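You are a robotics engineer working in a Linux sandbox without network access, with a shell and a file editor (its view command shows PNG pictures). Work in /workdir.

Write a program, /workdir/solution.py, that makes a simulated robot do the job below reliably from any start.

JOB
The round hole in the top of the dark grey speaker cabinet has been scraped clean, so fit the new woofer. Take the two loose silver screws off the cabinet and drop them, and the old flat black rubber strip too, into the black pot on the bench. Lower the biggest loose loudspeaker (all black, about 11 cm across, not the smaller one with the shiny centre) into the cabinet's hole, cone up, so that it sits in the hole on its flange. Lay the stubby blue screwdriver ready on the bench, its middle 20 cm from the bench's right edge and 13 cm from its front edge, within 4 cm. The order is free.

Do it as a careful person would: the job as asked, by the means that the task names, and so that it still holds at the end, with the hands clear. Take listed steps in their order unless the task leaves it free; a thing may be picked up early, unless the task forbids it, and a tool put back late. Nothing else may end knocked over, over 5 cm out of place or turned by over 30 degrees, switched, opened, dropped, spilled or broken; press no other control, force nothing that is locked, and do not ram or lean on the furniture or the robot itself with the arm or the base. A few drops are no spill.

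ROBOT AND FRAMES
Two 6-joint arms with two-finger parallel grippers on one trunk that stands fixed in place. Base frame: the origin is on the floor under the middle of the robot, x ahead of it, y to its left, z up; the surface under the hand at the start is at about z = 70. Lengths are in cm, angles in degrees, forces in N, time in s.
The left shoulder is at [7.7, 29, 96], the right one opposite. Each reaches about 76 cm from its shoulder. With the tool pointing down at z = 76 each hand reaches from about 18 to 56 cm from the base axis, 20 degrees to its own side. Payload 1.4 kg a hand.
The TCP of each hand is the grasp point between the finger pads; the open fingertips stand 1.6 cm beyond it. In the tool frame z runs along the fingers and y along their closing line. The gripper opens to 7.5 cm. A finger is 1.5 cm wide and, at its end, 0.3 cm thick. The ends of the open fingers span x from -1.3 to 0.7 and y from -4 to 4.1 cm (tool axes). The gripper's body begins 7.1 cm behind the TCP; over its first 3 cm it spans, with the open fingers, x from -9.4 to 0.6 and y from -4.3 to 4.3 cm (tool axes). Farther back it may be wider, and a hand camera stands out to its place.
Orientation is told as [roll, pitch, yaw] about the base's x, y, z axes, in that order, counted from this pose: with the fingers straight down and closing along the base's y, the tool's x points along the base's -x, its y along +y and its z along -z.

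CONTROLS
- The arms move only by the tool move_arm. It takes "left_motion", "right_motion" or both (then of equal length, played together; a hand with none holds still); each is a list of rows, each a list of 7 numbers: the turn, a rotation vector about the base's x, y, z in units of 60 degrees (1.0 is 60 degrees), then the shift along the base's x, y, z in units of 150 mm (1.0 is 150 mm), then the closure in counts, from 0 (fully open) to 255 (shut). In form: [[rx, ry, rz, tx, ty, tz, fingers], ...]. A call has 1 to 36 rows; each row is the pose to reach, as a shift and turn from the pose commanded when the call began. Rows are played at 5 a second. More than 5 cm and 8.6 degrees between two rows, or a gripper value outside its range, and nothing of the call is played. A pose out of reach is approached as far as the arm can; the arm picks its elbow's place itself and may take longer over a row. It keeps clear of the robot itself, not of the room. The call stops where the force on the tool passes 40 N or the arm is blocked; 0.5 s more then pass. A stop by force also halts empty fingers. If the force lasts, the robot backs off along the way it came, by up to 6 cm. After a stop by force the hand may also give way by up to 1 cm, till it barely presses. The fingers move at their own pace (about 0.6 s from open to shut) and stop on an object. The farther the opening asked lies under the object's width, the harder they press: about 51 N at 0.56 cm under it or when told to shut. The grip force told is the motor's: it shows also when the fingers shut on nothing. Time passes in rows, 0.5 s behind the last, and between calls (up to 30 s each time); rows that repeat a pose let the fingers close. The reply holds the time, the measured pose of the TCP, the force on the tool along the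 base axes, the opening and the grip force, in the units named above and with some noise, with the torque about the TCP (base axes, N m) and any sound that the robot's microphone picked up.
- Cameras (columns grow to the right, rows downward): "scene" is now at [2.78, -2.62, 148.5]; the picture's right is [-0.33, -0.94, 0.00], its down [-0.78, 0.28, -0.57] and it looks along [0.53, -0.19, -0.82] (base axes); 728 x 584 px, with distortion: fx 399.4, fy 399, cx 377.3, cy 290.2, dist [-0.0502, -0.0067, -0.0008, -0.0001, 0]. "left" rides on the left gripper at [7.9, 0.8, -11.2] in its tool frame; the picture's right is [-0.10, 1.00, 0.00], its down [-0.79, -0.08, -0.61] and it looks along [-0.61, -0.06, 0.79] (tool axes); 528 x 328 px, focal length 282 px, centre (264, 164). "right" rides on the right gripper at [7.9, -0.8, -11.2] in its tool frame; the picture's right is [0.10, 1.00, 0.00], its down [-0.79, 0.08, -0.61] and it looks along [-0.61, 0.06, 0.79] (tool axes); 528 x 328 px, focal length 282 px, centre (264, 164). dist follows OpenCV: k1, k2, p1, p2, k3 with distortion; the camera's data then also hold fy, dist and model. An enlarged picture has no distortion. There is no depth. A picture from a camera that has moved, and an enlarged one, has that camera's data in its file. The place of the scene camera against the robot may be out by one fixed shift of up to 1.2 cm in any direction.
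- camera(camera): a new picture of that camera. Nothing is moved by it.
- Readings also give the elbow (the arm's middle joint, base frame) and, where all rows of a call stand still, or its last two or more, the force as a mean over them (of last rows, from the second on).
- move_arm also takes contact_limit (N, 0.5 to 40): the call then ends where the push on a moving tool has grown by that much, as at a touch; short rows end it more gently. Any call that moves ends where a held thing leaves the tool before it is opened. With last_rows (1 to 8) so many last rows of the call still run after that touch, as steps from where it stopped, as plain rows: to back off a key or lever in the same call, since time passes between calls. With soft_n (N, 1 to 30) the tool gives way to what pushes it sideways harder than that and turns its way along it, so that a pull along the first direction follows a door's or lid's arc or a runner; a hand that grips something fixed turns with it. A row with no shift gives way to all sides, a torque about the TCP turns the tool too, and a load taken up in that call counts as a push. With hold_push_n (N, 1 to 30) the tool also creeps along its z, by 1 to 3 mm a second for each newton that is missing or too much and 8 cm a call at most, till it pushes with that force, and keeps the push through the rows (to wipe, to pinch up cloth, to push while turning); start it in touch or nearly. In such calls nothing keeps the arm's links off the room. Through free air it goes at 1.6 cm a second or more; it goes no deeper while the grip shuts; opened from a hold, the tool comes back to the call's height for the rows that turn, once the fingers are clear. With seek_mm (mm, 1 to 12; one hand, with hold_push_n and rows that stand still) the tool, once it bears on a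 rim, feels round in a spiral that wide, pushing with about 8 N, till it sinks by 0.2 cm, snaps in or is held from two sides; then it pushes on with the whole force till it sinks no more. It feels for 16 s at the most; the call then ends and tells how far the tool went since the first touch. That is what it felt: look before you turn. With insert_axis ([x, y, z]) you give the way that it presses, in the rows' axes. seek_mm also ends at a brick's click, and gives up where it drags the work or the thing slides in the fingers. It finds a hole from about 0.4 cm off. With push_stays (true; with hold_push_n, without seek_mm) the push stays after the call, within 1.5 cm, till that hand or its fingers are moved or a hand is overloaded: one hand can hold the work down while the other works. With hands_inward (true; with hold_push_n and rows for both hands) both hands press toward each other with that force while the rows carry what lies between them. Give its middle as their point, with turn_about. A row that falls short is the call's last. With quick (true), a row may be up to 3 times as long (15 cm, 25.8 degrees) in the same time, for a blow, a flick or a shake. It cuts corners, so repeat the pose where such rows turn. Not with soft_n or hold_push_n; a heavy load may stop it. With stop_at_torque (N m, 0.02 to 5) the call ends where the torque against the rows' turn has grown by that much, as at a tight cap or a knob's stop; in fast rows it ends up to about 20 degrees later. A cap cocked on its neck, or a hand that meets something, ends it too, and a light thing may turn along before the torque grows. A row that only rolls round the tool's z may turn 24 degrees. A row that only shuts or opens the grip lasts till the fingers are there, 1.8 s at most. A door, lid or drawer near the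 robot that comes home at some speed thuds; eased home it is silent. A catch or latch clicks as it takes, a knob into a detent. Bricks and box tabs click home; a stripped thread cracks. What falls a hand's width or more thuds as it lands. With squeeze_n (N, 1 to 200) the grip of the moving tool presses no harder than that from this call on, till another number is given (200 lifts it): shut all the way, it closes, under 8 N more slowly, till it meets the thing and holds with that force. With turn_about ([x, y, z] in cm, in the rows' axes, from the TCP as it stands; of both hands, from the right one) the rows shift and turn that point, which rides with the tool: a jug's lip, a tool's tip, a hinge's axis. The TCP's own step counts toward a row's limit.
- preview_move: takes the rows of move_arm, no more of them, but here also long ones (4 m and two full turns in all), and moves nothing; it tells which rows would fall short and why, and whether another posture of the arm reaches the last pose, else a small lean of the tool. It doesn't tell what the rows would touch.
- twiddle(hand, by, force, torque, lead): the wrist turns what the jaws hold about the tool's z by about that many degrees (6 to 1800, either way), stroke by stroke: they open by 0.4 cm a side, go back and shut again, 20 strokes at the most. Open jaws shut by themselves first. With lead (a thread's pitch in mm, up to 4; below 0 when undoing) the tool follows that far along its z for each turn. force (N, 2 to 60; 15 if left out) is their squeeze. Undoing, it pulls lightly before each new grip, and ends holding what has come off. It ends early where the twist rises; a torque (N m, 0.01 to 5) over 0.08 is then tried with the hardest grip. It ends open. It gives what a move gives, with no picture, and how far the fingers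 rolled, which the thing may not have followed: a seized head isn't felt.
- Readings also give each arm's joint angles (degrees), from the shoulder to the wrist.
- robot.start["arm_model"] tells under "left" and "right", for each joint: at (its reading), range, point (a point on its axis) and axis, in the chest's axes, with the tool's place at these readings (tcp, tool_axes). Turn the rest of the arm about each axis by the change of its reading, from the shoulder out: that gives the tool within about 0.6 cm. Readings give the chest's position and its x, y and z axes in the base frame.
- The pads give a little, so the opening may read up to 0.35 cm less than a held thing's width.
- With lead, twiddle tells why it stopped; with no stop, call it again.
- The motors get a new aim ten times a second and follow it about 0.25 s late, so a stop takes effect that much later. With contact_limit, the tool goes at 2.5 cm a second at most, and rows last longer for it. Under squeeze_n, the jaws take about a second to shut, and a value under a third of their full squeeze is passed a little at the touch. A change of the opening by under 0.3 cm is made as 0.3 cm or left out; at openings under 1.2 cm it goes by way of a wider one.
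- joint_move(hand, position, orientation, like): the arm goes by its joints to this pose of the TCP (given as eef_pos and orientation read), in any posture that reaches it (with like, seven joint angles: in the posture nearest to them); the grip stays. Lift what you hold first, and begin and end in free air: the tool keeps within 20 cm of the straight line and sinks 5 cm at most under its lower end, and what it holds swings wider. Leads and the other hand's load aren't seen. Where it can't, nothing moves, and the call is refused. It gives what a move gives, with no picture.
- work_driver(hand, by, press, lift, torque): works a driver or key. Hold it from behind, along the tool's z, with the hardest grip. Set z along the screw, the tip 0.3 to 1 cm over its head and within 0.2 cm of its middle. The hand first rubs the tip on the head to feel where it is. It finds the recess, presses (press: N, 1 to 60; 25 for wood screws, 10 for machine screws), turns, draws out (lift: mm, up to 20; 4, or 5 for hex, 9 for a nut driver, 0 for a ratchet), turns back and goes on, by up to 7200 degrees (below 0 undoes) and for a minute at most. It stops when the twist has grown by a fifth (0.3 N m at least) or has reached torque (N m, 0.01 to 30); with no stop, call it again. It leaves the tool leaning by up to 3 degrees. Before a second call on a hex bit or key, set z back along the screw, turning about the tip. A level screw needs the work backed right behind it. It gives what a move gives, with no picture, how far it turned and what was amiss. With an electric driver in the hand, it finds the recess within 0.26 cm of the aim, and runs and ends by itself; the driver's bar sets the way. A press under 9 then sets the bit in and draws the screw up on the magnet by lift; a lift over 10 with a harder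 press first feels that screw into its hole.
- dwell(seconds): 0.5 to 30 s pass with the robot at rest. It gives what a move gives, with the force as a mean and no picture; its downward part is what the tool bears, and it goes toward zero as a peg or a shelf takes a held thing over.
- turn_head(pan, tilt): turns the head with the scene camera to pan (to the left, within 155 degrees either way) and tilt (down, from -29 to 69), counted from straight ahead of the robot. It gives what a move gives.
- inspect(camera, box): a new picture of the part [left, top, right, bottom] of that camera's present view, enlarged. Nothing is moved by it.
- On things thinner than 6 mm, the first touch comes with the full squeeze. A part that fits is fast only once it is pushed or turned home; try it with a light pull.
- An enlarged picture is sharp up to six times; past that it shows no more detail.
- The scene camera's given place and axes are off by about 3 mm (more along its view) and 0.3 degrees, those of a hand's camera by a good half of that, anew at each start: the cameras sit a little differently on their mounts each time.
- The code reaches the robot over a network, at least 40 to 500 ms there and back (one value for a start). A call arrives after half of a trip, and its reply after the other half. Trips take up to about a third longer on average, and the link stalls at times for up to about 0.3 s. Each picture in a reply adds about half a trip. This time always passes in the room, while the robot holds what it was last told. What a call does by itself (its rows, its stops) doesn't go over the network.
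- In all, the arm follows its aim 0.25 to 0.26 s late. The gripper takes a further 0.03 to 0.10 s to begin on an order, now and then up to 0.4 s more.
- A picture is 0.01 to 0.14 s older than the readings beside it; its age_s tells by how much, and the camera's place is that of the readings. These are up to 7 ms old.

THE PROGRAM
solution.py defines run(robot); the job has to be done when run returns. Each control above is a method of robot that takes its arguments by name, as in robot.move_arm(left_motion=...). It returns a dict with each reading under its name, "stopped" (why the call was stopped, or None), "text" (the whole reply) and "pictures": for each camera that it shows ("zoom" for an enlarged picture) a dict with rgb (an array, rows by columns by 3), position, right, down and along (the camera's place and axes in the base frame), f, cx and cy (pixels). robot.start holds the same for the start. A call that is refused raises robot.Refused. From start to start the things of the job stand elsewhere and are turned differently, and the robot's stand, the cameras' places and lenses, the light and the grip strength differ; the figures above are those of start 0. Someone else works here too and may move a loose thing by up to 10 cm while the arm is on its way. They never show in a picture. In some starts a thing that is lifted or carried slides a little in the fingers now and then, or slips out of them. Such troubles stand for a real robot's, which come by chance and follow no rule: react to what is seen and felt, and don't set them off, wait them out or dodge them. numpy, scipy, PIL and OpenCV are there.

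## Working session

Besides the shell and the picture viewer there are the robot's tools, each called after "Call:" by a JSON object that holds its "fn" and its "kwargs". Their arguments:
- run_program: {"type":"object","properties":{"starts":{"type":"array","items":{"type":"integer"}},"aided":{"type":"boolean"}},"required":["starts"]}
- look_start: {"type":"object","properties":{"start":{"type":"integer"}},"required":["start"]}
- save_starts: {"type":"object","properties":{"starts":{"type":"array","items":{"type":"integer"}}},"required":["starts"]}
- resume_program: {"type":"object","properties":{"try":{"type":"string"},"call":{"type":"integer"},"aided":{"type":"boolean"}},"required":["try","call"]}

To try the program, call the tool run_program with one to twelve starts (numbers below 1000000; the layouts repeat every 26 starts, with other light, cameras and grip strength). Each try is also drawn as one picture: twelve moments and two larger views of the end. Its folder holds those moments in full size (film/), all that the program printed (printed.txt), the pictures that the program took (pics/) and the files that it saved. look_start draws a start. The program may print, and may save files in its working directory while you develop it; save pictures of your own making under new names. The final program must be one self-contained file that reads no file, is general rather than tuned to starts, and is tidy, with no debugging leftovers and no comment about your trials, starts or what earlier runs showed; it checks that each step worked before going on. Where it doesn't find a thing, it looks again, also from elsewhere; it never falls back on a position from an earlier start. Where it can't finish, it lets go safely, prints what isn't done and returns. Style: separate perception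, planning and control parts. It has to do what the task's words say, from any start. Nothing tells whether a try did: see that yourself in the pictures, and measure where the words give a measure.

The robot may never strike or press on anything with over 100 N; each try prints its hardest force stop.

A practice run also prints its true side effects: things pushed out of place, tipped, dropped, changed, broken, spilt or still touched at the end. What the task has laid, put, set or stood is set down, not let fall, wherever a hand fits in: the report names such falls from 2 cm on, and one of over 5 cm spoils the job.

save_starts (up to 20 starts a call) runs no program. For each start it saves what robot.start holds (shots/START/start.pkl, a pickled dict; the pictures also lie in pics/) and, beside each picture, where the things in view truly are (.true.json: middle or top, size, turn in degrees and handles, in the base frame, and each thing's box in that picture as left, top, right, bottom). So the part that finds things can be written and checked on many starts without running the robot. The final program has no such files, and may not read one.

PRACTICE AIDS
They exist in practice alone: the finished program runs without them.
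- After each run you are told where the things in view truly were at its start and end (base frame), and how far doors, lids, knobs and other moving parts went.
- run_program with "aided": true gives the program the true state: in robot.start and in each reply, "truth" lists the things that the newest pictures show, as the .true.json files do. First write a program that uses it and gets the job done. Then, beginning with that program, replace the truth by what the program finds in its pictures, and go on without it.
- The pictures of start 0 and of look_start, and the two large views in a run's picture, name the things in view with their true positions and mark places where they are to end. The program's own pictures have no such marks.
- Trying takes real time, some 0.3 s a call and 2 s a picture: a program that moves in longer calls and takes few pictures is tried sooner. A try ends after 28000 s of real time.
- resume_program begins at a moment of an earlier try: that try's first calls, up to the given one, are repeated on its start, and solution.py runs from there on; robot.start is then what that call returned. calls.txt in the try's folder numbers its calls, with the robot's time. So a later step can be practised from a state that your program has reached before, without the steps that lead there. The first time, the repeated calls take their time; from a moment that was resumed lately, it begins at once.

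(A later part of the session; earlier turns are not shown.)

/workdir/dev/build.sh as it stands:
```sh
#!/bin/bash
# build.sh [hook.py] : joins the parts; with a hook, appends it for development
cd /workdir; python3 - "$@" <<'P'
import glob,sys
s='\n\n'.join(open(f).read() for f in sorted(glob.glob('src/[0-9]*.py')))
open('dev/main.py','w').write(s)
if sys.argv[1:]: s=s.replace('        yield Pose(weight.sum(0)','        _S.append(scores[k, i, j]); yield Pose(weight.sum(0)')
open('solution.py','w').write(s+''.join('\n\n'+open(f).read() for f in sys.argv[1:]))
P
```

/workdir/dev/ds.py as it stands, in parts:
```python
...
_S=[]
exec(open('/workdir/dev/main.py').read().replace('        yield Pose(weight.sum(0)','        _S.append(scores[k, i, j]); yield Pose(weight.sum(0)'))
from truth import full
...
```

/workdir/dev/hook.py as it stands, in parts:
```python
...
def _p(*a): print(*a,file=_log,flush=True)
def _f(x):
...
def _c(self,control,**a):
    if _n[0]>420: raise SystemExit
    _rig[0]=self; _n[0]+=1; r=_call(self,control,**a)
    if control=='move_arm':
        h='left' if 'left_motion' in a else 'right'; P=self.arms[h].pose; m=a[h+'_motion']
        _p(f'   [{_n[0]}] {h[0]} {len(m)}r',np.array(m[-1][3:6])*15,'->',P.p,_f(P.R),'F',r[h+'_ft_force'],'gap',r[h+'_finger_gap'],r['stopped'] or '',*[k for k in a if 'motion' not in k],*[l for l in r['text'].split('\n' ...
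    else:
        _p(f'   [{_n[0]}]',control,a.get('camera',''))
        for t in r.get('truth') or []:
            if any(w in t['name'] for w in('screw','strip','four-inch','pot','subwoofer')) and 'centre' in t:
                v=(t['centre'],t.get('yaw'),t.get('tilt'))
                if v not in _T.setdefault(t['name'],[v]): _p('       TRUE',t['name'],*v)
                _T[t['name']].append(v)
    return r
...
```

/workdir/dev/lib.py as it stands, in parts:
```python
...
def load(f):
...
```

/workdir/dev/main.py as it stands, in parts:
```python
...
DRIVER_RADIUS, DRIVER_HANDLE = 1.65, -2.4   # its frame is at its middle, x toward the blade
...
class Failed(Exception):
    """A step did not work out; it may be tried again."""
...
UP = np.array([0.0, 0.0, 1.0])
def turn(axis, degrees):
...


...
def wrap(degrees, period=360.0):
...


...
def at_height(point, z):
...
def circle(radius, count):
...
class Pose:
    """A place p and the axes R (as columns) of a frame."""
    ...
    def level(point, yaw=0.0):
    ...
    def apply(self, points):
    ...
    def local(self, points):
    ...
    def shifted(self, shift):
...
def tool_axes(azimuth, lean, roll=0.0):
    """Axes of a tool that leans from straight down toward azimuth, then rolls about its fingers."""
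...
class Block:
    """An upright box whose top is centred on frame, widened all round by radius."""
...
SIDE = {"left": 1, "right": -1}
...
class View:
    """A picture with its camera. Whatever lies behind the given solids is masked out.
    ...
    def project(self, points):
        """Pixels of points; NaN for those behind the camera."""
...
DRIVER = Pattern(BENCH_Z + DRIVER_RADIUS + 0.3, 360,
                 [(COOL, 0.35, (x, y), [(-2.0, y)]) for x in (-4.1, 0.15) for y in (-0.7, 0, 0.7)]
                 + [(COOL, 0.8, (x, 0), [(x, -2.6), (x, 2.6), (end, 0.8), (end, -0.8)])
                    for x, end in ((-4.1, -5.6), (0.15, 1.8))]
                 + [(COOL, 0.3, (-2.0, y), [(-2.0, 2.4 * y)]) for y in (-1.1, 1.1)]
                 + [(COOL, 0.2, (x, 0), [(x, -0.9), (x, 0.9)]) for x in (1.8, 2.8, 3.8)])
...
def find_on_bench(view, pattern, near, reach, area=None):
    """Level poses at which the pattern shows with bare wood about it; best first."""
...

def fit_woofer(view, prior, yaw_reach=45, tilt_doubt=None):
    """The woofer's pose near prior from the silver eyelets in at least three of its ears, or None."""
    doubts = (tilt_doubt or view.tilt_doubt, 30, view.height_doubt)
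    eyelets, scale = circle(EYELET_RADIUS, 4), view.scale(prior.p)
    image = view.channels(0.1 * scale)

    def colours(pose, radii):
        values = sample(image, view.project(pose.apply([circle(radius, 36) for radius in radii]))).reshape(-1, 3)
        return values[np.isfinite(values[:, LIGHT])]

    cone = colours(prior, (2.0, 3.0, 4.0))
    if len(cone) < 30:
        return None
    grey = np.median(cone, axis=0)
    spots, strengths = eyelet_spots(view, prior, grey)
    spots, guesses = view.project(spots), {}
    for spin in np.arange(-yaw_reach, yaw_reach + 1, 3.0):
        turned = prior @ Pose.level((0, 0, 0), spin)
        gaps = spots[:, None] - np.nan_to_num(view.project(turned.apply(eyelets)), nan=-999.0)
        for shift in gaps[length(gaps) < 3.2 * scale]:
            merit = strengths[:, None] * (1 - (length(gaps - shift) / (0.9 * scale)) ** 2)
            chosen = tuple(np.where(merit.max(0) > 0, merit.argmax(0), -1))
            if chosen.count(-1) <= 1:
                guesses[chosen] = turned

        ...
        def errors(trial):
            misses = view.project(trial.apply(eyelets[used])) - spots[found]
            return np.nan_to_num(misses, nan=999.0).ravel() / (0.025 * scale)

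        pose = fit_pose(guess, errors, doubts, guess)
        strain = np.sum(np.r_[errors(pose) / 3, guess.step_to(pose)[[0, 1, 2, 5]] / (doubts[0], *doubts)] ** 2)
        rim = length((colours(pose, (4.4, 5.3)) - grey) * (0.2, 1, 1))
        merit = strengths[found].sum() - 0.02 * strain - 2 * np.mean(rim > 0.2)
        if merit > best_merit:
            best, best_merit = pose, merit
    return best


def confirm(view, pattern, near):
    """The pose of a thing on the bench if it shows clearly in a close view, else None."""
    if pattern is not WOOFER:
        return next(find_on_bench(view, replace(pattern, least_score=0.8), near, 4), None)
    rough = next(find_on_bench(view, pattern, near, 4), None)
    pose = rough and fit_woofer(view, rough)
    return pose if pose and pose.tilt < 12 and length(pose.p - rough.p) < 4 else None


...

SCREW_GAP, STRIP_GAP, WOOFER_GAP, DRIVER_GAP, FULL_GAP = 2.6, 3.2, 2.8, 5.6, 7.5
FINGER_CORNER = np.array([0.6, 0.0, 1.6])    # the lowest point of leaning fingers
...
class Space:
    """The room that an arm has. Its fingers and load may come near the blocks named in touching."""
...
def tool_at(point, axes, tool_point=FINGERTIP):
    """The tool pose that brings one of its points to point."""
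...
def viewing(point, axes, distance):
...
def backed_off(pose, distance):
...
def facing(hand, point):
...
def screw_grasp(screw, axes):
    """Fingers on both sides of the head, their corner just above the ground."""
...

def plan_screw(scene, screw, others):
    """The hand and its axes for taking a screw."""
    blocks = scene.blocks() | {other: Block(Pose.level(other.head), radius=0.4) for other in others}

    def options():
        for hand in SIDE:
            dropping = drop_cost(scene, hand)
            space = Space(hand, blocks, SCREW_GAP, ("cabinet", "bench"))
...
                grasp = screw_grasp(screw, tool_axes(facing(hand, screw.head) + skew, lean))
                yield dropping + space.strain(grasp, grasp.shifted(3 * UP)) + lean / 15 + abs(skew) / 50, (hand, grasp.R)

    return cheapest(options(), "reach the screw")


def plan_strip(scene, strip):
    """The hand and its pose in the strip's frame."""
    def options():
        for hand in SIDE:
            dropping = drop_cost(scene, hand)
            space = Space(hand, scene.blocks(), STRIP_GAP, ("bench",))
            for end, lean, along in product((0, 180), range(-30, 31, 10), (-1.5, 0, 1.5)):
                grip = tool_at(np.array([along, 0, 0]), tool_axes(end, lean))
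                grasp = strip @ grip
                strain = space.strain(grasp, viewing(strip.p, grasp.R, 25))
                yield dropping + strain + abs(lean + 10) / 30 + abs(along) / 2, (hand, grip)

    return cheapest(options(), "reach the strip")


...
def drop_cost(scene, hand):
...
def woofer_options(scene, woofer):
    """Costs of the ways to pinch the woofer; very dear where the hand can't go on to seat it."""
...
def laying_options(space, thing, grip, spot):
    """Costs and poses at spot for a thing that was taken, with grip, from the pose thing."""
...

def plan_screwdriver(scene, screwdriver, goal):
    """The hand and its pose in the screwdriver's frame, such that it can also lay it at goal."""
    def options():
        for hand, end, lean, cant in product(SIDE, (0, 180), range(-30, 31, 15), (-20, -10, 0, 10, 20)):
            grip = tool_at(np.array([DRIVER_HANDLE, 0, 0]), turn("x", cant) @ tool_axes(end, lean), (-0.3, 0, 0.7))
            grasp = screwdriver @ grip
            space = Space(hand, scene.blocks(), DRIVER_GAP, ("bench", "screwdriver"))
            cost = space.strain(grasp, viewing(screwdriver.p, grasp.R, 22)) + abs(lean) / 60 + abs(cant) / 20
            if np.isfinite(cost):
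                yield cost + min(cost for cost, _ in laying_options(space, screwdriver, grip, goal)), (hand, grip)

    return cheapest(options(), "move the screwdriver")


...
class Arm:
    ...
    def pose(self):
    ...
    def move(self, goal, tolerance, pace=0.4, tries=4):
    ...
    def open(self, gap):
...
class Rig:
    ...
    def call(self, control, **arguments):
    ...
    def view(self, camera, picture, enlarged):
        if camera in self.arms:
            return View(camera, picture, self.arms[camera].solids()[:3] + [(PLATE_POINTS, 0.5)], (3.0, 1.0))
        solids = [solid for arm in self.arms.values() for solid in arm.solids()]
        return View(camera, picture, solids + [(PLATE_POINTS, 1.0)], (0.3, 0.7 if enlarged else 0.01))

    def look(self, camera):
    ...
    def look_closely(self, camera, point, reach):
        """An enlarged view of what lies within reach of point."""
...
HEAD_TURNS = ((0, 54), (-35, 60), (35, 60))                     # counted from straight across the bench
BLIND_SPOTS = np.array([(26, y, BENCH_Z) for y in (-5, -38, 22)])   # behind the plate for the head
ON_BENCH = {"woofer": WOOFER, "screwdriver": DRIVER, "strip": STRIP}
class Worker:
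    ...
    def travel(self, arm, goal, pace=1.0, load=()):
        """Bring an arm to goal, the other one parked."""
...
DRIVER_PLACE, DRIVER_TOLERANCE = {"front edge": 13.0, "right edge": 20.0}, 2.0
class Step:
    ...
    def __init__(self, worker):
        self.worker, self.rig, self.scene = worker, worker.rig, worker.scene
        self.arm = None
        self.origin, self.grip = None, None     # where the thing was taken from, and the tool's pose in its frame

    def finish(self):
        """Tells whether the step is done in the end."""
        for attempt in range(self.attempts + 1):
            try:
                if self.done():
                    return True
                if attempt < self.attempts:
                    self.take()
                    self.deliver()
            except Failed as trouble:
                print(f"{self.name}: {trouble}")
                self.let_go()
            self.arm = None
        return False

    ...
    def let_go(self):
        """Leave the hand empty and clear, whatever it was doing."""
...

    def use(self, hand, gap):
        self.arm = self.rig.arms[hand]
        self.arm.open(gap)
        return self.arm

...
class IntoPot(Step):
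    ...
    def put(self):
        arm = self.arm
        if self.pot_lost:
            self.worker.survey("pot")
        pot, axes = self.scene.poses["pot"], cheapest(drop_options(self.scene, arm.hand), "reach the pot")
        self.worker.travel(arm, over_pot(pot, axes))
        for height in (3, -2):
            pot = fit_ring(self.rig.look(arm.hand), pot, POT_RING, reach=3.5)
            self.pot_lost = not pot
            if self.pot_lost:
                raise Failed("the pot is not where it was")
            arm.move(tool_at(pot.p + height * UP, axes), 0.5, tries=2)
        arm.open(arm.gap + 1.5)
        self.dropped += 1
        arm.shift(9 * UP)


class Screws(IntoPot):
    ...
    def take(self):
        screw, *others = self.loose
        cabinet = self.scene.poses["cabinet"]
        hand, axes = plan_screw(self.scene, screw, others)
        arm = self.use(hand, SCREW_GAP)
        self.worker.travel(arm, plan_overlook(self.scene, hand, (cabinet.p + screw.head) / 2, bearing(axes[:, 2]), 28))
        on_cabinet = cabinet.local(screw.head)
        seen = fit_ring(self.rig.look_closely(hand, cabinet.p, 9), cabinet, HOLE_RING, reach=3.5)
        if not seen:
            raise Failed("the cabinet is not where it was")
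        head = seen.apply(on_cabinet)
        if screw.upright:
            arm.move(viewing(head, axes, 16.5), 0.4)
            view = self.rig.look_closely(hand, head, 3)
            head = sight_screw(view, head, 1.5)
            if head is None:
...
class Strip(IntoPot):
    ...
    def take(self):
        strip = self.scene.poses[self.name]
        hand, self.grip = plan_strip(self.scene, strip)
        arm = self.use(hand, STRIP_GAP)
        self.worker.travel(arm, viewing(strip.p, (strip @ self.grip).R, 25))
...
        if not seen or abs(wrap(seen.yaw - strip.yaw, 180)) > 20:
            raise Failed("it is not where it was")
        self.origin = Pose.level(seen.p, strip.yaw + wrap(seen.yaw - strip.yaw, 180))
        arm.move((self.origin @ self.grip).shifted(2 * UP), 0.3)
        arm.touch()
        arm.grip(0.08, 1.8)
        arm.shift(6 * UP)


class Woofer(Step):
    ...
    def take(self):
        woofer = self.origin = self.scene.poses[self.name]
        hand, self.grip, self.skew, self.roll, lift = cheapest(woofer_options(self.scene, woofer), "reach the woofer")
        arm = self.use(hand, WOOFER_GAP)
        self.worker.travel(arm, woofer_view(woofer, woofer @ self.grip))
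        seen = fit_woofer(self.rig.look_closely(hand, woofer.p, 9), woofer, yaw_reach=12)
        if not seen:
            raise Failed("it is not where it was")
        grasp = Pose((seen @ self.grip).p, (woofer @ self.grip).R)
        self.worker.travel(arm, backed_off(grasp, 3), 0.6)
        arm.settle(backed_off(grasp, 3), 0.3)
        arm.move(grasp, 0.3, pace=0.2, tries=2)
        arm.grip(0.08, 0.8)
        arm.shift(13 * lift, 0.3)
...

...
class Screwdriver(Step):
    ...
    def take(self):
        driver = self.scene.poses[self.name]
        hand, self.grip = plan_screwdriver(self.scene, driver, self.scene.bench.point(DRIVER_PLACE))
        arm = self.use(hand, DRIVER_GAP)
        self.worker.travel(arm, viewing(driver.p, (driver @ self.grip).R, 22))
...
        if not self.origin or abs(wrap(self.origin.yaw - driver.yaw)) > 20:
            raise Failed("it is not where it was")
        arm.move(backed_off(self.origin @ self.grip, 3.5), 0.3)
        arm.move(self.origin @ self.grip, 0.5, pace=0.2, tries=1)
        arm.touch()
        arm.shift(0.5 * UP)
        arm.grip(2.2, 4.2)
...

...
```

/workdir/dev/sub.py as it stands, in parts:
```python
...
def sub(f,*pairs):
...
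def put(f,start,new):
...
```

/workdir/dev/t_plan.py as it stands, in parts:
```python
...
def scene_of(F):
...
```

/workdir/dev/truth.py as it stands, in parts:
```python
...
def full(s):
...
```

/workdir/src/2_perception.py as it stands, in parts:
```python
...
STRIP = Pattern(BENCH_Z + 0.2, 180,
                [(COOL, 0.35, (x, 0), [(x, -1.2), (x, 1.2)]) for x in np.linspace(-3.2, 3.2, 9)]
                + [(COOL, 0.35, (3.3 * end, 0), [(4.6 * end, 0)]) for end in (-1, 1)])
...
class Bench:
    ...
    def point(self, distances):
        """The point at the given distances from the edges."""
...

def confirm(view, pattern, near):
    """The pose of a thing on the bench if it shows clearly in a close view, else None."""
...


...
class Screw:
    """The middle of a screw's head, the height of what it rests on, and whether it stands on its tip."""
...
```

```bash
cd /workdir; cat > dev/rep.py <<'E'
import sys,glob,re; sys.path.insert(0,'/workdir/dev')
import numpy as np
from truth import full
np.set_printoptions(precision=1,suppress=True)
for d in sorted(glob.glob(f'/workdir/runs/{sys.argv[1]}_*'),key=lambda d:int(d.split('start')[1])):
    s=int(d.split('start')[1]); F=full(s); L=open(d+'/log.txt').read()
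    g=re.findall(r'goal \[(.*?)\]',L); calls=re.findall(r'^   \[(\d+)\]',L,re.M)[-1]
    seq=''.join({'Screws':'s','Strip':'t','Woofer':'W','Screwdriver':'D'}[x] for x in re.findall(r'## Worker\.(\w+)\.take',L))
    print(s,f'L{s%26}',calls,seq,'true goal',F['goal'][:2],'est',g and (np.array(g[-1].split(),float)-F['goal'])[:2],'hole',F['hole'][:2])
E
cat > dev/lg.sh <<'E'
#!/bin/bash
# lg.sh run_dir pattern nth lines
awk -v p="$2" -v n="${3:-1}" '$0~p{c++} c>=n' /workdir/runs/$1/log.txt | grep -v "\] camera\|\] inspect\|turn_head" | head -${4:-30} | sed 's/  */ /g; s/\[ /[/g; s/ \]/]/g' | cut -c1-${5:-170}
E
chmod +x dev/lg.sh
```

```text
(no output)
```

Call:
{"fn": "run_program", "kwargs": {"starts": [53,54,56,64], "aided": true}}

```text
start 53: the program ran to its end; ended at 386 s after 206 calls; force stops 0; side effects: none; picture: runs/021_start53/film.png
truly, at the start (base frame, cm): black rubber strip middle [33.1, 24.3, 70.1], turned -108.0 degrees; black pot top [42.9, 26.1, 70.4], turned -29.0 degrees; new four-inch woofer middle [22.8, -3.0, 72.4], turned 20.0 degrees; round woofer hole top [58.8, -8.7, 82.3], turned -54.0 degrees; stubby screwdriver middle [35.6, -20.9, 71.6], turned -45.0 degrees; repair bench top top [51.5, 34.8, 70.0], turned -90.0 degrees; low black pot middle [42.9, 26.1, 74.3], turned -29.0 degrees; terminal tag middle [56.4, 21.8, 75.1], turned -40.0 degrees; amplifier board middle [55.6, 29.7, 76.6], turned -90.0 degrees; pink repair ticket middle [49.0, -3.8, 70.1], its own corners [[50.1, -0.2, 70.0], [45.3, -3.7, 70.0], [47.9, -7.4, 70.0], [52.7, -3.9, 70.0]], 100% lying open; three-inch woofer middle [59.9, 24.4, 76.7], turned -78.0 degrees; radio volume knob middle [54.1, 41.0, 80.6], turned to 0.0 degrees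 (shut 0.0, open 270.0); subwoofer cabinet middle [60.7, -7.3, 80.8], turned -54.0 degrees; radio tuning knob middle [54.1, 43.3, 80.6], turned to 0.0 degrees (shut 0.0, open 270.0); radio tone knob middle [54.1, 45.6, 80.6], turned to 0.0 degrees (shut 0.0, open 270.0); square speaker box middle [60.5, 25.3, 72.6], turned -90.0 degrees
truly, at the end (base frame, cm): black rubber strip middle [43.4, 25.7, 70.9], turned 18.0 degrees; black pot top [42.9, 26.1, 70.4], turned -29.0 degrees; new four-inch woofer middle [58.8, -8.9, 84.8], turned 64.0 degrees; stubby screwdriver middle [28.5, -7.3, 71.6], turned -46.0 degrees; repair bench top top [51.5, 34.8, 70.0], turned -90.0 degrees
truly, parts that move: radio volume knob turns from 0 (shut) to 270 (open) degrees: 0 at the start, 0 to 0 on the way, 0 at the end; radio tuning knob turns from 0 (shut) to 270 (open) degrees: 0 at the start, 0 to 0 on the way, 0 at the end; radio tone knob turns from 0 (shut) to 270 (open) degrees: 0 at the start, 0 to 0 on the way, 0 at the end; lighter key slides from 0 (shut) to 4 (open) mm: -0 at the start, -0 to -0 on the way, -0 at the end

start 54: the program ran to its end; ended at 842 s after 392 calls; force stops 0; side effects: none; picture: runs/021_start54/film.png
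truly, at the start (base frame, cm): black rubber strip middle [31.9, -1.7, 70.1], turned 88.0 degrees; black pot top [52.3, -16.0, 70.4], turned 13.0 degrees; old screw middle [45.5, -41.0, 87.6], turned -135.0 degrees; new four-inch woofer middle [27.7, -22.8, 72.4], turned 159.0 degrees; round woofer hole top [42.5, -47.7, 82.3], turned -99.0 degrees; stubby screwdriver middle [19.1, -38.5, 71.6], turned -93.0 degrees; repair bench top top [68.1, -11.8, 70.0], turned -135.0 degrees; subwoofer cabinet middle [44.8, -48.1, 80.8], turned -99.0 degrees; pink repair ticket middle [39.0, -37.3, 70.1], its own corners [[42.4, -35.6, 70.0], [36.4, -34.6, 70.0], [35.7, -39.1, 70.0], [41.6, -40.0, 70.0]], 100% lying open; red speaker wire middle [54.0, -39.2, 72.3]; black speaker wire middle [54.3, -38.9, 72.4]; black flat screwdriver middle [39.4, -64.3, 72.9], turned -128.0 degrees; low black pot middle [52.3, -16.0, 74.3], turned 13.0 degrees; terminal tag middle [62.3, -24.5, 75.1], turned -85.0 degrees
truly, at the end (base frame, cm): black rubber strip middle [52.5, -15.7, 71.1], turned 22.0 degrees; new four-inch woofer middle [27.7, -22.8, 72.4], turned 159.0 degrees; round woofer hole top [42.5, -47.7, 82.3], turned -99.0 degrees; stubby screwdriver middle [19.1, -38.5, 71.6], turned -93.0 degrees; repair bench top top [68.1, -11.8, 70.0], turned -135.0 degrees; subwoofer cabinet middle [44.8, -48.1, 80.8], turned -99.0 degrees; black flat screwdriver middle [39.4, -64.3, 72.9], turned -128.0 degrees; pink repair ticket middle [39.0, -37.3, 70.1], its own corners [[42.4, -35.6, 70.0], [36.4, -34.6, 70.0], [35.7, -39.1, 70.0], [41.6, -40.0, 70.0]], 100% lying open
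truly, parts that move: radio volume knob turns from 0 (shut) to 270 (open) degrees: 0 at the start, 0 to 0 on the way, 0 at the end; right bench drawer slides from 0 (shut) to 280 (open) mm: 0 at the start, 0 to 0 on the way, 0 at the end; radio tuning knob turns from 0 (shut) to 270 (open) degrees: 0 at the start, 0 to 0 on the way, 0 at the end
woofer: it is not where it was
woofer: it is not where it was
woofer: it is not where it was
woofer: it is not where it was
screwdriver: can't find the right edge
screwdriver: can't find the right edge
screwdriver: can't find the right edge
screwdriver: can't find the right edge
screwdriver: can't find the right edge
woofer: it is not where it was
woofer: it is not where it was
woofer: it is not where it was
woofer: it is not where it was
screwdriver: can't find the right edge
screwdriver: can't find the right edge
screwdriver: can't find the right edge
screwdriver: can't find the right edge
screwdriver: can't find the right edge
Not done: the woofer in the cabinet's hole
Not done: the screwdriver in its place on the bench

start 56: the program ran to its end; ended at 314 s after 154 calls; force stops 0; side effects: none; picture: runs/021_start56/film.png
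truly, at the start (base frame, cm): black rubber strip middle [28.3, 14.1, 70.1], turned 75.0 degrees; new four-inch woofer middle [41.4, -0.1, 72.4], turned 154.0 degrees; round woofer hole top [68.8, -3.7, 82.3], turned -54.0 degrees; stubby screwdriver middle [45.9, -14.3, 71.6], turned -91.0 degrees; repair bench top top [61.5, 39.8, 70.0], turned -90.0 degrees; low black pot middle [47.5, 15.9, 74.3], turned 123.0 degrees; iron socket switch middle [27.2, -5.0, 61.1], turned to -12.0 degrees (shut -12.0, open 12.0)
truly, at the end (base frame, cm): black rubber strip middle [48.0, 16.2, 70.9], turned -17.0 degrees; black pot top [47.5, 15.9, 70.4], turned 123.0 degrees; new four-inch woofer middle [68.3, -3.4, 84.8], turned 122.0 degrees; stubby screwdriver middle [39.1, -3.9, 71.6], turned -78.0 degrees; repair bench top top [61.5, 39.8, 70.0], turned -90.0 degrees
truly, parts that move: iron socket switch turns from -12 (shut) to 12 (open) degrees: -12 at the start, -12 to -12 on the way, -12 at the end; right bench drawer slides from 0 (shut) to 280 (open) mm: 0 at the start, 0 to 0 on the way, 0 at the end; iron heat dial turns from 0 (shut) to 240 (open) degrees: 140 at the start, 140 to 140 on the way, 140 at the end; radio volume knob turns from 0 (shut) to 270 (open) degrees: 0 at the start, 0 to 0 on the way, 0 at the end; radio tuning knob turns from 0 (shut) to 270 (open) degrees: 0 at the start, 0 to 0 on the way, 0 at the end; radio tone knob turns from 0 (shut) to 270 (open) degrees: 0 at the start, 0 to 0 on the way, 0 at the end

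start 64: the program ran to its end; ended at 485 s after 230 calls; force stops 0; side effects: none; picture: runs/021_start64/film.png
truly, at the start (base frame, cm): black rubber strip middle [33.9, 19.9, 70.1], turned 128.0 degrees; new four-inch woofer middle [45.3, 0.0, 72.4], turned 92.0 degrees; stubby screwdriver middle [46.7, -21.1, 71.6], turned -169.0 degrees; repair bench top top [61.5, 34.8, 70.0], turned -90.0 degrees; iron socket switch middle [27.2, -10.0, 61.1], turned to -12.0 degrees (shut -12.0, open 12.0); radio tone knob middle [64.1, 45.6, 80.6], turned to 0.0 degrees (shut 0.0, open 270.0); radio tuning knob middle [64.1, 43.3, 80.6], turned to 0.0 degrees (shut 0.0, open 270.0); radio volume knob middle [64.1, 41.0, 80.6], turned to 0.0 degrees (shut 0.0, open 270.0)
truly, at the end (base frame, cm): black rubber strip middle [51.5, 19.1, 71.1], turned 159.0 degrees; new four-inch woofer middle [68.3, -8.8, 84.8], turned 88.0 degrees; stubby screwdriver middle [46.7, -21.1, 71.6], turned -169.0 degrees; repair bench top top [61.5, 34.8, 70.0], turned -90.0 degrees
truly, parts that move: iron socket switch turns from -12 (shut) to 12 (open) degrees: -12 at the start, -12 to -12 on the way, -12 at the end; radio tone knob turns from 0 (shut) to 270 (open) degrees: 0 at the start, 0 to 0 on the way, 0 at the end; radio tuning knob turns from 0 (shut) to 270 (open) degrees: 0 at the start, 0 to 0 on the way, 0 at the end; radio volume knob turns from 0 (shut) to 270 (open) degrees: 0 at the start, 0 to 0 on the way, 0 at the end; lighter key slides from 0 (shut) to 4 (open) mm: -0 at the start, -0 to -0 on the way, -0 at the end; right bench drawer slides from 0 (shut) to 280 (open) mm: 0 at the start, 0 to 0 on the way, 0 at the end; work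 lamp switch turns from -12 (shut) to 12 (open) degrees: 12 at the start, 12 to 12 on the way, 12 at the end
screwdriver: it is not where it was
screwdriver: it is not where it was
screwdriver: it is not where it was
screwdriver: it is not where it was
screwdriver: it is not where it was
screwdriver: it is not where it was
screwdriver: it is not where it was
screwdriver: it is not where it was
Not done: the screwdriver in its place on the bench
```

```bash
cd /workdir; python3 dev/rep.py 021; cat > dev/pic.py <<'E'
import sys,glob,re,os
# pic.py run call... -> picture files of these calls
d='/workdir/runs/'+sys.argv[1]
calls=[int(n) for n in re.findall(r'^   \[(\d+)\] (?:camera|inspect)',open(d+'/log.txt').read(),re.M)]
pics=sorted((f for f in glob.glob(d+'/pics/*.png') if not os.path.basename(f).startswith('000')),key=lambda f:int(os.path.basename(f).split('_')[0]))
assert len(calls)==len(pics),(len(calls),len(pics))
print(*[pics[calls.index(int(c))] for c in sys.argv[2:]])
E
for x in "54 Woofer.take 12" "54 Screwdriver.done 75" "64 Screwdriver.take 9"; do set -- $x; awk -v p=$2 '$0~p{c++} c>=1' runs/021_start$1/log.txt | head -$3 | grep -v "fit_ring\|find_ring\|STRIP\|scene" | sed 's/  */ /g' | cut -c1-150; done
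```

```text
53 L1 206 sstWD true goal [29.  -7.2] est [-0.5  0.1] hole [58.8 -8.7]
54 L2 392 sstWWWWWWWW true goal [ 22.5 -25.6] est [] hole [ 42.5 -47.7]
56 L4 154 sstWD true goal [39.  -2.2] est [-0.6  0.9] hole [68.8 -3.7]
64 L12 230 sstWDDDDDDDD true goal [39.  -7.2] est [ 0.2 -0.1] hole [68.8 -8.7]
## Worker.Woofer.take
 [90] l 2r [0. 0. 0.] -> [ 14.9 51.87 104.09] az68/22 F [0.5, 0.2, 0.7] gap 2.81 
 [91] l 21r [ 29.22 -25.13 -10.24] -> [44.25 26.97 94.2 ] az-29/35 F [-0.2, 0.0, 0.8] gap 2.81 
 [92] l 21r [-17.35 -36.28 -8.63] -> [27.05 -9.41 85.5 ] az-97/49 F [-3.0, 3.3, 1.2] gap 2.81 
 [93] camera left
 [94] inspect left
 fit_woofer (left <[ 27.55 -23.33 74.8 ] y23 t0.0>) -> None
 !! Worker.Woofer.take it is not where it was
## Worker.Step.let_go
 [95] l 2r [0. 0. 0.] -> [27.02 -9.42 85.52] az-97/49 F [-2.4, 1.5, 0.8] gap 3.8 
 [96] l 10r [0.7 3.09 5.86] -> [27.36 -6.34 90.38] az-98/49 F [-2.3, 0.7, -1.8] gap 3.8 
## Worker.Woofer.done
## Worker.Screwdriver.done
 find_on_bench WOOFER -> 2 (<[ 27.78 -23.27 74.8 ] y0 t0.0> <[ 51.12 -16.41 74.8 ] y0 t0.0>) [0.87 0.66]
 find_on_bench WOOFER -> 1 (<[ 27.57 -23.32 74.8 ] y0 t0.0>) [0.95]
 find_on_bench DRIVER -> 0 () []
 [134] turn_head 
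 find_on_bench DRIVER -> 0 () []
 [136] turn_head 
 find_on_bench DRIVER -> 0 () []
 plan_look_down (. [26. -5. 70.]) -> (right <[25.35 -2.59 89.06] y-75 t165.0>)
 [138] r 2r [0. 0. 0.] -> [ 15.23 -51.68 104.69] az-67/22 F [0.6, -0.1, -0.6] gap 0.0 
 [139] r 22r [20.11 18.52 -6.76] -> [ 34.95 -33.13 98.02] az-47/7 F [-2.5, -1.4, -1.8] gap 0.0 
 [140] r 22r [-10.01 30.63 -9.16] -> [25.28 -2.67 88.99] az-76/16 F [-1.8, -4.2, -0.7] gap 0.0 
 [141] camera right
 find_on_bench DRIVER -> 0 () []
 find_edge (right [ 8.64 -46.51 87.11] [0.7 0.72 0. ] 20) -> None
 plan_look_down (. [ 26. -38. 70.]) -> (right <[ 26. -35.5 89.06] y-90 t165.0>)
 [142] r 2r [0. 0. 0.] -> [25.27 -2.66 88.99] az-76/16 F [-1.1, -3.7, -0.1] gap 0.0 
 [143] r 18r [ 0.88 -33.02 0.35] -> [ 26.03 -35.43 89.13] az-88/15 F [1.2, 2.0, 0.3] gap 0.0 
 [144] camera right
 find_on_bench DRIVER -> 1 (<[ 18.77 -37.68 71.95] y-94 t0.0>) [0.99]
 [145] inspect right
 find_on_bench DRIVER -> 1 (<[ 18.72 -37.65 71.95] y-94 t0.0>) [0.99]
 confirm (right DRIVER [ 18.77 -37.68 71.95]) -> <[ 18.72 -37.65 71.95] y-94 t0.0>
 [146] inspect right
 find_edge (right [ 8.64 -46.51 87.11] [0.7 0.72 0. ] 20) -> None
 plan_look_down (. [26. 22. 70.]) -> (left <[26. 24.5 89.06] y-90 t165.0>)
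 [147] l 2r [0. 0. 0.] -> [ 15.27 51.95 104.61] az65/22 F [0.2, 0.9, 0.5] gap 0.0 
 [148] r 36r [-11. -16.43 15.14] -> [ 15.11 -51.91 104.01] az-68/22 F [1.1, 1.2, -3.2] gap 0.0 
 [149] l 18r [ 10.56 -27.76 -15.86] -> [25.82 24.34 89.04] az-95/15 F [1.2, 1.8, 0.9] gap 0.0 
 [150] camera left
 find_edge (left [ 8.64 -46.51 87.11] [0.7 0.72 0. ] 20) -> None
 !! Worker.Screwdriver.done can't find the right edge
## Worker.Step.let_go
## Worker.Screwdriver.done
 [151] l 18r [-11.03 27.66 15.26] -> [ 14.94 51.72 103.92] az69/21 F [0.9, -1.4, -2.4] gap 0.0 
 [152] turn_head 
 find_on_bench WOOFER -> 2 (<[ 27.82 -23.31 74.8 ] y0 t0.0> <[ 51.23 -16.44 74.8 ] y0 t0.0>) [0.87 0.67]
 find_on_bench WOOFER -> 1 (<[ 27.59 -23.33 74.8 ] y0 t0.0>) [0.96]
 find_on_bench DRIVER -> 0 () []
## Worker.Screwdriver.take
 plan_screwdriver (. <[ 46.22 -20.86 71.95] y-171 t0.0> [38.67 -7.24 70. ]) -> (right <[-1.93 -0. 0.6 ] y-0 t165.0>)
 [140] r 2r [0. 0. 0.] -> [ 14.63 -52.22 104.63] az-68/21 F [-0.7, -0.7, 0.0] gap 5.54 
 [141] r 27r [ 29.67 31.04 -23.94] -> [ 44.02 -21.14 80.81] az10/14 F [-5.4, -1.3, 0.9] gap 5.54 
 [142] camera right
 find_on_bench DRIVER -> 0 () []
 confirm (right DRIVER [ 46.22 -20.86 71.95]) -> None
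 !! Worker.Screwdriver.take it is not where it was
## Worker.Step.let_go
```

```bash
cd /workdir; python3 dev/mont.py /tmp/m.png 2 600 0.7 $(python3 dev/pic.py 021_start54 93 94 144) $(python3 dev/pic.py 021_start64 142)
```

```text
(no output)
```

View /tmp/m.png

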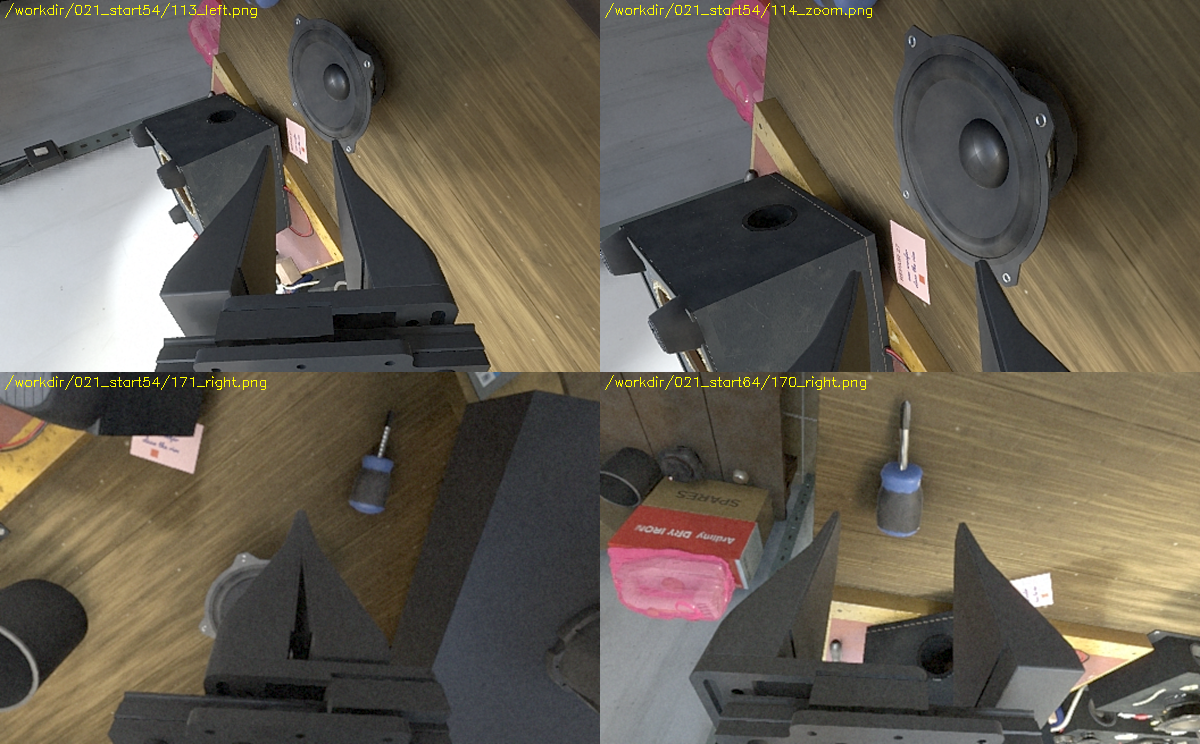

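```bash
cd /workdir; cat > /tmp/a.py <<'E'
import sys; sys.path.insert(0,'/workdir/dev')
import ds
from ds import *
from lib import load
src=open('/workdir/dev/main.py').read(); src=src[src.index('def fit_woofer'):src.index('def confirm')]
exec(src.replace("        if merit > best_merit","        print(chosen,round(strain,1),np.mean(rim>.2),round(merit,2),pose.p,pose.tilt)\n        if merit > best_merit").replace("    for spin in","    print(len(spots),np.c_[spots,strengths][np.argsort(-strengths)[:6]],view.project(prior.apply(eyelets)),scale)\n    for spin in"))
v=View('left',load('runs/021_start54/pics/114_zoom.png'),[],(3,1)); print(fit_woofer(v,Pose.level([27.55,-23.33,74.8],23),12))
v=View('left',load('runs/021_start64/pics/170_right.png'),[],(3,1)); p=next(find_on_bench(v,DRIVER,[46.2,-20.9],4)); print(p.p,p.yaw,ds._S)
E
python3 /tmp/a.py; for s in 53 56; do dev/lg.sh 021_start$s Screwdriver.take 1 22 130; done
```

```text
8 [[268.85 170.78   0.24]
 [357.19 244.56   0.24]
 [274.22  36.04   0.21]
 [256.71 195.3    0.2 ]
 [287.69 265.04   0.13]
 [256.27  75.75   0.13]] [[307.57 236.57]
 [332.08  93.66]
 [219.14  24.81]
 [218.68 164.26]] 18.16735980545929
(np.int64(7), np.int64(-1), np.int64(0), np.int64(2)) 36.4 0.9305555555555556 -2.03 [ 28.51 -20.28  74.93] 18.056993919451074
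(np.int64(5), np.int64(-1), np.int64(0), np.int64(2)) 6.4 1.0 -1.44 [ 28.52 -21.59  72.65] 3.97309172959654
None
[ 48.46 -20.19  71.95] -167.1341308951378 [np.float32(0.7583284)]
## Worker.Screwdriver.take
 plan_screwdriver (. <[35.69 -20.46 71.95] y-47 t0.0> [28.11 -7.02 70.]) -> (right <[-2.51 0. 0.75] y180 t165.0>)
 [172] r 2r [0. 0. 0.] -> [25.6 -2.81 88.66] az-78/16 F [0.1, -0.6, -0.1] gap 5.63 
 [173] r 36r [12.14 -20.14 -7.89] -> [37.86 -22.98 80.72] az133/15 F [1.7, 0.3, 1.4] gap 5.63 
 find_on_bench DRIVER -> 1 (<[35.32 -20.79 71.95] y-48 t0.0>) [0.89]
 confirm (right DRIVER [35.69 -20.46 71.95]) -> <[35.32 -20.79 71.95] y-48 t0.0>
 [175] r 10r [-3.76 3.47 -4.9] -> [34.11 -19.67 75.9] az132/15 F [-0.1, -0.6, 2.0] gap 5.63 
 [176] r 10r [-0.73 0.74 -3.41] -> [33.57 -18.95 72.59] az133/15 F [-0.9, -0.1, 3.4] gap 5.63 
 [177] r 14r [0. 0. 0.] -> [33.5 -18.94 71.93] az134/16 F [-2.9, -1.3, 6.7] gap 5.62 hold_push_n insert_axis
 [178] r 3r [0.15 0.02 0.93] -> [33.44 -18.91 71.99] az134/16 F [-0.4, -1.1, -1.1] gap 5.63 
 [179] r 3r [0. 0. 0.] -> [33.49 -18.83 72.] az133/16 F [1.7, -0.8, 0.2] gap 3.48 
 [180] r 10r [0.34 0.05 7.11] -> [33.28 -18.87 78.54] az135/16 F [-0.5, -0.4, -3.2] gap 3.48 
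## Worker.Screwdriver.put
 [181] r 12r [-7. 13.67 0.01] -> [26.72 -5.41 78.62] az132/14 F [5.9, 2.3, -4.2] gap 3.42 
 [182] r 7r [-0.66 -0.01 -4.54] -> [26.33 -5.11 74.77] az133/15 F [-0.2, 0.4, 1.2] gap 3.42 
 [183] r 14r [0. 0. 0.] -> [26.17 -5.19 71.97] az134/15 F [-2.2, -2.2, 5.1] gap 3.42 hold_push_n insert_axis
 [184] r 2r [0. 0. 0.] -> [25.67 -5.63 72.06] az139/16 F [-1.4, -4.0, 6.7] gap 5.4 
 [185] r 13r [0.42 0.3 7.76] -> [26.15 -4.92 78.74] az131/15 F [0.0, -0.1, -2.8] gap 5.42 
## Worker.Screwdriver.done
 [186] r 32r [-11.26 -47.13 25.26] -> [15.39 -51.74 104.19] az-66/21 F [1.3, -0.5, -1.9] gap 5.42 
 TRUE stubby screwdriver [28.5, -7.3, 71.6] -46.0 0
 fit_ring (scene <[43.32 26.91 78.5] y0 t0.0> 5.10) -> <[43.24 26.89 78.5] y-0 t0.2>
## Worker.Screwdriver.take
 plan_screwdriver (. <[44.73 -12.92 71.95] y-95 t0.0> [38.49 -1.38 70.]) -> (right <[-2.1 -0. 0.7] y-0 t180.0>)
 [134] r 2r [0. 0. 0.] -> [14.98 -51.87 104.06] az-68/22 F [-1.2, -1.8, 2.1] gap 5.59 
 [135] r 36r [29.67 39.96 -23.11] -> [44.44 -12.15 81.29] az165/1 F [-4.5, -3.0, 0.6] gap 5.59 
 find_on_bench DRIVER -> 1 (<[45.85 -12.3 71.95] y-91 t0.0>) [0.98]
 confirm (right DRIVER [44.73 -12.92 71.95]) -> <[45.85 -12.3 71.95] y-91 t0.0>
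 [137] r 9r [1.48 2.05 -5.15] -> [46. -10.08 76.26] az63/0 F [-5.1, -3.5, 0.8] gap 5.59 
 [138] r 10r [-0.22 -0.21 -3.67] -> [45.97 -10.07 72.77] az-91/0 F [-1.3, -1.4, 1.8] gap 5.59 
 [139] r 14r [0. 0. 0.] -> [45.95 -10.03 71.69] az-64/0 F [-5.8, -3.8, 4.8] gap 5.59 hold_push_n insert_axis
 [140] r 3r [0.21 0.13 1.33] -> [45.98 -10. 71.79] az-64/0 F [-0.3, -0.9, 0.4] gap 5.59 
 [141] r 3r [0. 0. 0.] -> [46.13 -10.04 71.77] az-15/0 F [-0.4, -0.6, 1.9] gap 3.46 
 [142] r 10r [0.24 0.15 7.19] -> [45.86 -10.14 77.61] az-113/1 F [1.3, -0.2, -3.2] gap 3.46 
## Worker.Screwdriver.put
 [143] r 11r [-8.31 10.81 0.83] -> [37.94 0.74 78.65] az176/0 F [2.2, 1.2, -2.1] gap 3.42 
 [144] r 7r [-0.19 -0.51 -4.89] -> [37.93 0.72 75.23] az77/0 F [-0.1, 0.5, 0.3] gap 3.38 
 [145] r 3r [0.08 -0.03 -0.38] -> [37.77 0.58 74.59] az-139/0 F [-0.4, -2.0, 0.0] gap 3.38 
 [146] r 14r [0. 0. 0.] -> [37.83 0.63 71.83] az-166/0 F [-2.6, -2.6, 3.4] gap 3.38 hold_push_n insert_axis
 [147] r 2r [0. 0. 0.] -> [37.14 0.36 71.9] az-147/2 F [-2.6, -2.9, 4.5] gap 5.36 
 [148] r 13r [0.12 0.14 7.8] -> [37.53 0.48 77.77] az-153/1 F [-0.8, 0.4, -1.6] gap 5.4 
## Worker.Screwdriver.done
 [149] r 22r [3.79 -38.19 16.78] -> [41.98 -37.42 95.12] az-15/10 F [4.8, 0.7, 0.9] gap 5.4 
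 [150] r 22r [-26.77 -14.4 9.19] -> [15.09 -52.12 104.66] az-73/21 F [-0.8, 1.6, -2.3] gap 5.4 
```

```bash
cd /workdir; cat > /tmp/e.py <<'E'
import sys; sys.path.insert(0,'/workdir/dev')
from sub import *
sub(2,('''def confirm(view''','''def seek_woofer(view, prior, yaw_reach):
    """The woofer's pose where prior may be several cm out, or None."""
    fits = (fit_woofer(view, prior.shifted(shift @ view.axes), yaw_reach) for shift in (np.zeros(3), *circle(3, 6)))
    return next(filter(None, fits), None)


def confirm(view'''))
sub(4,('(3.0, 1.0))','(3.0, 1.5))'))
sub(3,('2.6, 3.2, 2.8, 5.6, 7.5','2.6, 3.8, 2.8, 6.4, 7.5'))
put(3,'def plan_screw(','''
def screw_options(scene, screw, others):
    """Costs of the hands and their axes for taking a screw."""
    blocks = scene.blocks() | {other: Block(Pose.level(other.head), radius=0.4) for other in others}
    for hand in SIDE:
        dropping, space = drop_cost(scene, hand), Space(hand, blocks, SCREW_GAP, ("cabinet", "bench"))
        for skew, lean in product(range(-40, 41, 10), range(2, 71, 3)):
            grasp = screw_grasp(screw, tool_axes(facing(hand, screw.head) + skew, lean))
            yield dropping + space.strain(grasp, grasp.shifted(3 * UP)) + lean / 15 + abs(skew) / 50, (hand, grasp.R)
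''')
put(3,'def plan_strip(','''
def strip_options(scene, strip):
    """Costs of the hands and their poses in the strip's frame."""
    for hand in SIDE:
        dropping, space = drop_cost(scene, hand), Space(hand, scene.blocks(), STRIP_GAP, ("bench",))
        for end, lean, along in product((0, 180), range(-30, 31, 10), (-1, 0, 1)):
            grip = tool_at(np.array([along, 0, 0]), tool_axes(end, lean))
            grasp = strip @ grip
            strain = space.strain(grasp, viewing(strip.p, grasp.R, 23))
            yield dropping + strain + abs(lean + 10) / 30 + abs(along), (hand, grip)
''')
put(3,'def plan_screwdriver(','''
def screwdriver_options(scene, screwdriver, goal):
    """Costs of the hands and their poses in the screwdriver's frame, for taking it and laying it at goal."""
    for hand, end, lean, cant in product(SIDE, (0, 180), range(-30, 31, 15), range(-20, 21, 10)):
        grip = tool_at(np.array([DRIVER_HANDLE, 0, 0]), turn("x", cant) @ tool_axes(end, lean), (-0.3, 0, 0.7))
        grasp = screwdriver @ grip
        space = Space(hand, scene.blocks(), DRIVER_GAP, ("bench", "screwdriver"))
        cost = space.strain(grasp, viewing(screwdriver.p, grasp.R, 22)) + abs(lean + 5) / 50 + abs(cant) / 20
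        if np.isfinite(cost):
            yield cost + min(cost for cost, _ in laying_options(space, screwdriver, grip, goal)), (hand, grip)
''')
sub(5,('(-5, -38, 22)','(-5, -47, -25, 18)'))
sub(6,('plan_screw(self.scene, screw, others)','self.choose(screw_options(self.scene, screw, others))'),
('plan_strip(self.scene, strip)','self.choose(strip_options(self.scene, strip))'),
('cheapest(woofer_options(self.scene, woofer), "reach the woofer")','self.choose(woofer_options(self.scene, woofer))'),
('plan_screwdriver(self.scene, driver, self.scene.bench.point(DRIVER_PLACE))','self.choose(screwdriver_options(self.scene, driver, self.scene.bench.point(DRIVER_PLACE)))'),
('''        self.arm = None
        self.origin''','''        self.arm, self.failures = None, 0
        self.origin'''),
('''                self.let_go()
''','''                self.failures += 1
                self.let_go()
'''),
('''    def use(self''','''    def choose(self, options):
        """The best way to take the thing; after repeated failures, one of the next best."""
        chance, spread = np.random.default_rng(self.failures), 2.0 * (self.failures > 1)
        return cheapest(((cost + spread * chance.random(), way) for cost, way in options), "reach it")

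    def close_in(self, pattern, distance):
        """Look at the thing with the hand's camera, and return the grasp as that camera sees it."""
        known = self.scene.poses[self.name]
        self.worker.travel(self.arm, viewing(known.p, (known @ self.grip).R, distance))
        for seen in find_on_bench(self.rig.look(self.arm.hand), pattern, known.p, 4.5):
            spin = wrap(seen.yaw - known.yaw, pattern.period)
            if abs(spin) < 15:
                self.origin = Pose.level(seen.p, known.yaw + spin)
                return self.origin @ self.grip
        raise Failed("it is not where it was")

    def use(self'''),
('''        self.worker.travel(arm, viewing(strip.p, (strip @ self.grip).R, 25))
        seen = confirm(self.rig.look(hand), STRIP, strip.p)
        if not seen or abs(wrap(seen.yaw - strip.yaw, 180)) > 20:
            raise Failed("it is not where it was")
        self.origin = Pose.level(seen.p, strip.yaw + wrap(seen.yaw - strip.yaw, 180))
        arm.move((self.origin @ self.grip).shifted(2 * UP), 0.3)
''','''        arm.move(self.close_in(STRIP, 23).shifted(2 * UP), 0.3)
'''),
('''        self.worker.travel(arm, viewing(driver.p, (driver @ self.grip).R, 22))
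        self.origin = confirm(self.rig.look(hand), DRIVER, driver.p)
        if not self.origin or abs(wrap(self.origin.yaw - driver.yaw)) > 20:
            raise Failed("it is not where it was")
        arm.move(backed_off(self.origin @ self.grip, 3.5), 0.3)
        arm.move(self.origin @ self.grip, 0.5, pace=0.2, tries=1)
''','''        grasp = self.close_in(DRIVER, 22)
        arm.move(backed_off(grasp, 4), 0.3)
        arm.move(backed_off(grasp, 0.5), 0.5, pace=0.2, tries=1)
'''),
('''        seen = fit_woofer(self.rig.look_closely(hand, woofer.p, 9), woofer, yaw_reach=12)
''','''        seen = seek_woofer(self.rig.look_closely(hand, woofer.p, 11), woofer, yaw_reach=12)
'''),
('''        grasp = Pose((seen @ self.grip).p, (woofer @ self.grip).R)
''','''        grasp = tool_at(arm.pose.p, woofer.R, seen.local(arm.pose.p)) @ self.grip    # any tilt seen is the hand's own
'''),('HOLE_RING, reach=3.5','HOLE_RING, reach=4.5'),('POT_RING, reach=3.5','POT_RING, reach=4.5'))
sub('/workdir/dev/hook.py',("    _rig[0]=self; _n[0]+=1;","    _rig[0]=self; _n[0]+=1;"),('_S=[]\n','''_S=[]
_ch=cheapest
def cheapest(o,what):
    o=list(o); _p('   plan',what,_f(min(o,key=lambda x:x[0],default=None))); return _ch(o,what)
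'''))
E
python3 /tmp/e.py; bash dev/build.sh dev/hook.py; cat > dev/t_all.py <<'E'
import os,sys; os.environ['OMP_NUM_THREADS']='1'; sys.path.insert(0,'/workdir/dev')
from why import *
from multiprocessing import Pool
def f(s):
    F=full(s)
    if not F['pot']: return ''
    sc=scene_of(F); b=lambda o:min(o,key=lambda x:x[0],default=(np.inf,'-'))
    S=[Screw(at_height(p,88.2),86.9,True) for p in F['screws']]
    r=[b(screw_options(sc,S[0],S[1:])),b(screw_options(sc,S[1],S[:1])),b(strip_options(sc,Pose.level(*F['strip'])))]
    del sc.poses['woofer']; r.append(b(screwdriver_options(sc,sc.poses['screwdriver'],F['goal'])))
    return f'{s}:'+' '.join(f'{w[0][0]}{c:.1f}' for c,w in r)
if __name__=='__main__': print(' | '.join(Pool().map(f,range(26))))
E
python3 dev/t_all.py; grep -B1 "fit_ring (left.*5.10" runs/021_start53/log.txt | grep camera | tr '\n' ' '
```

```text
0:l8.1 l9.1 l5.7 r2.8 | 1:l7.1 l8.1 l5.3 r2.9 | 2:r5.7 r7.3 r5.3 r6.7 | 3:l7.6 l8.8 l5.4 r2.8 | 4:l8.4 l9.4 l5.1 r2.9 | 5:l8.6 l9.5 l5.2 r2.8 | 6:l7.9 l9.1 l8.0 r2.8 | 7:l6.9 l7.9 r22.8 r2.9 | 8:l8.3 l9.2 l5.1 r3.1 | 9:l7.9 l8.9 l6.1 r2.8 | 10:l8.7 l9.7 l5.4 r2.8 | 11:l8.3 l9.3 l6.5 r2.8 | 12:l8.7 l9.8 l5.3 r3.1 | 13:l8.5 l9.6 l5.2 r3.1 | 14:l7.9 l8.9 l4.9 r2.8 | 15:l8.6 l9.6 l5.7 r2.8 | 16:l7.3 l8.3 l6.1 r3.1 | 17:l8.4 l9.4 l6.2 r2.9 | 18:l8.7 l9.6 l6.1 r2.8 | 19:l8.5 l9.4 l6.3 r2.8 | 20:l7.6 l8.9 l6.7 r3.2 | 21:l7.6 l8.8 l5.0 r2.8 |  | 23:l8.1 l9.1 l5.2 r3.1 | 24:l8.5 l9.4 l5.4 r2.8 | 25:l7.4 l8.6 l5.0 r2.8
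```

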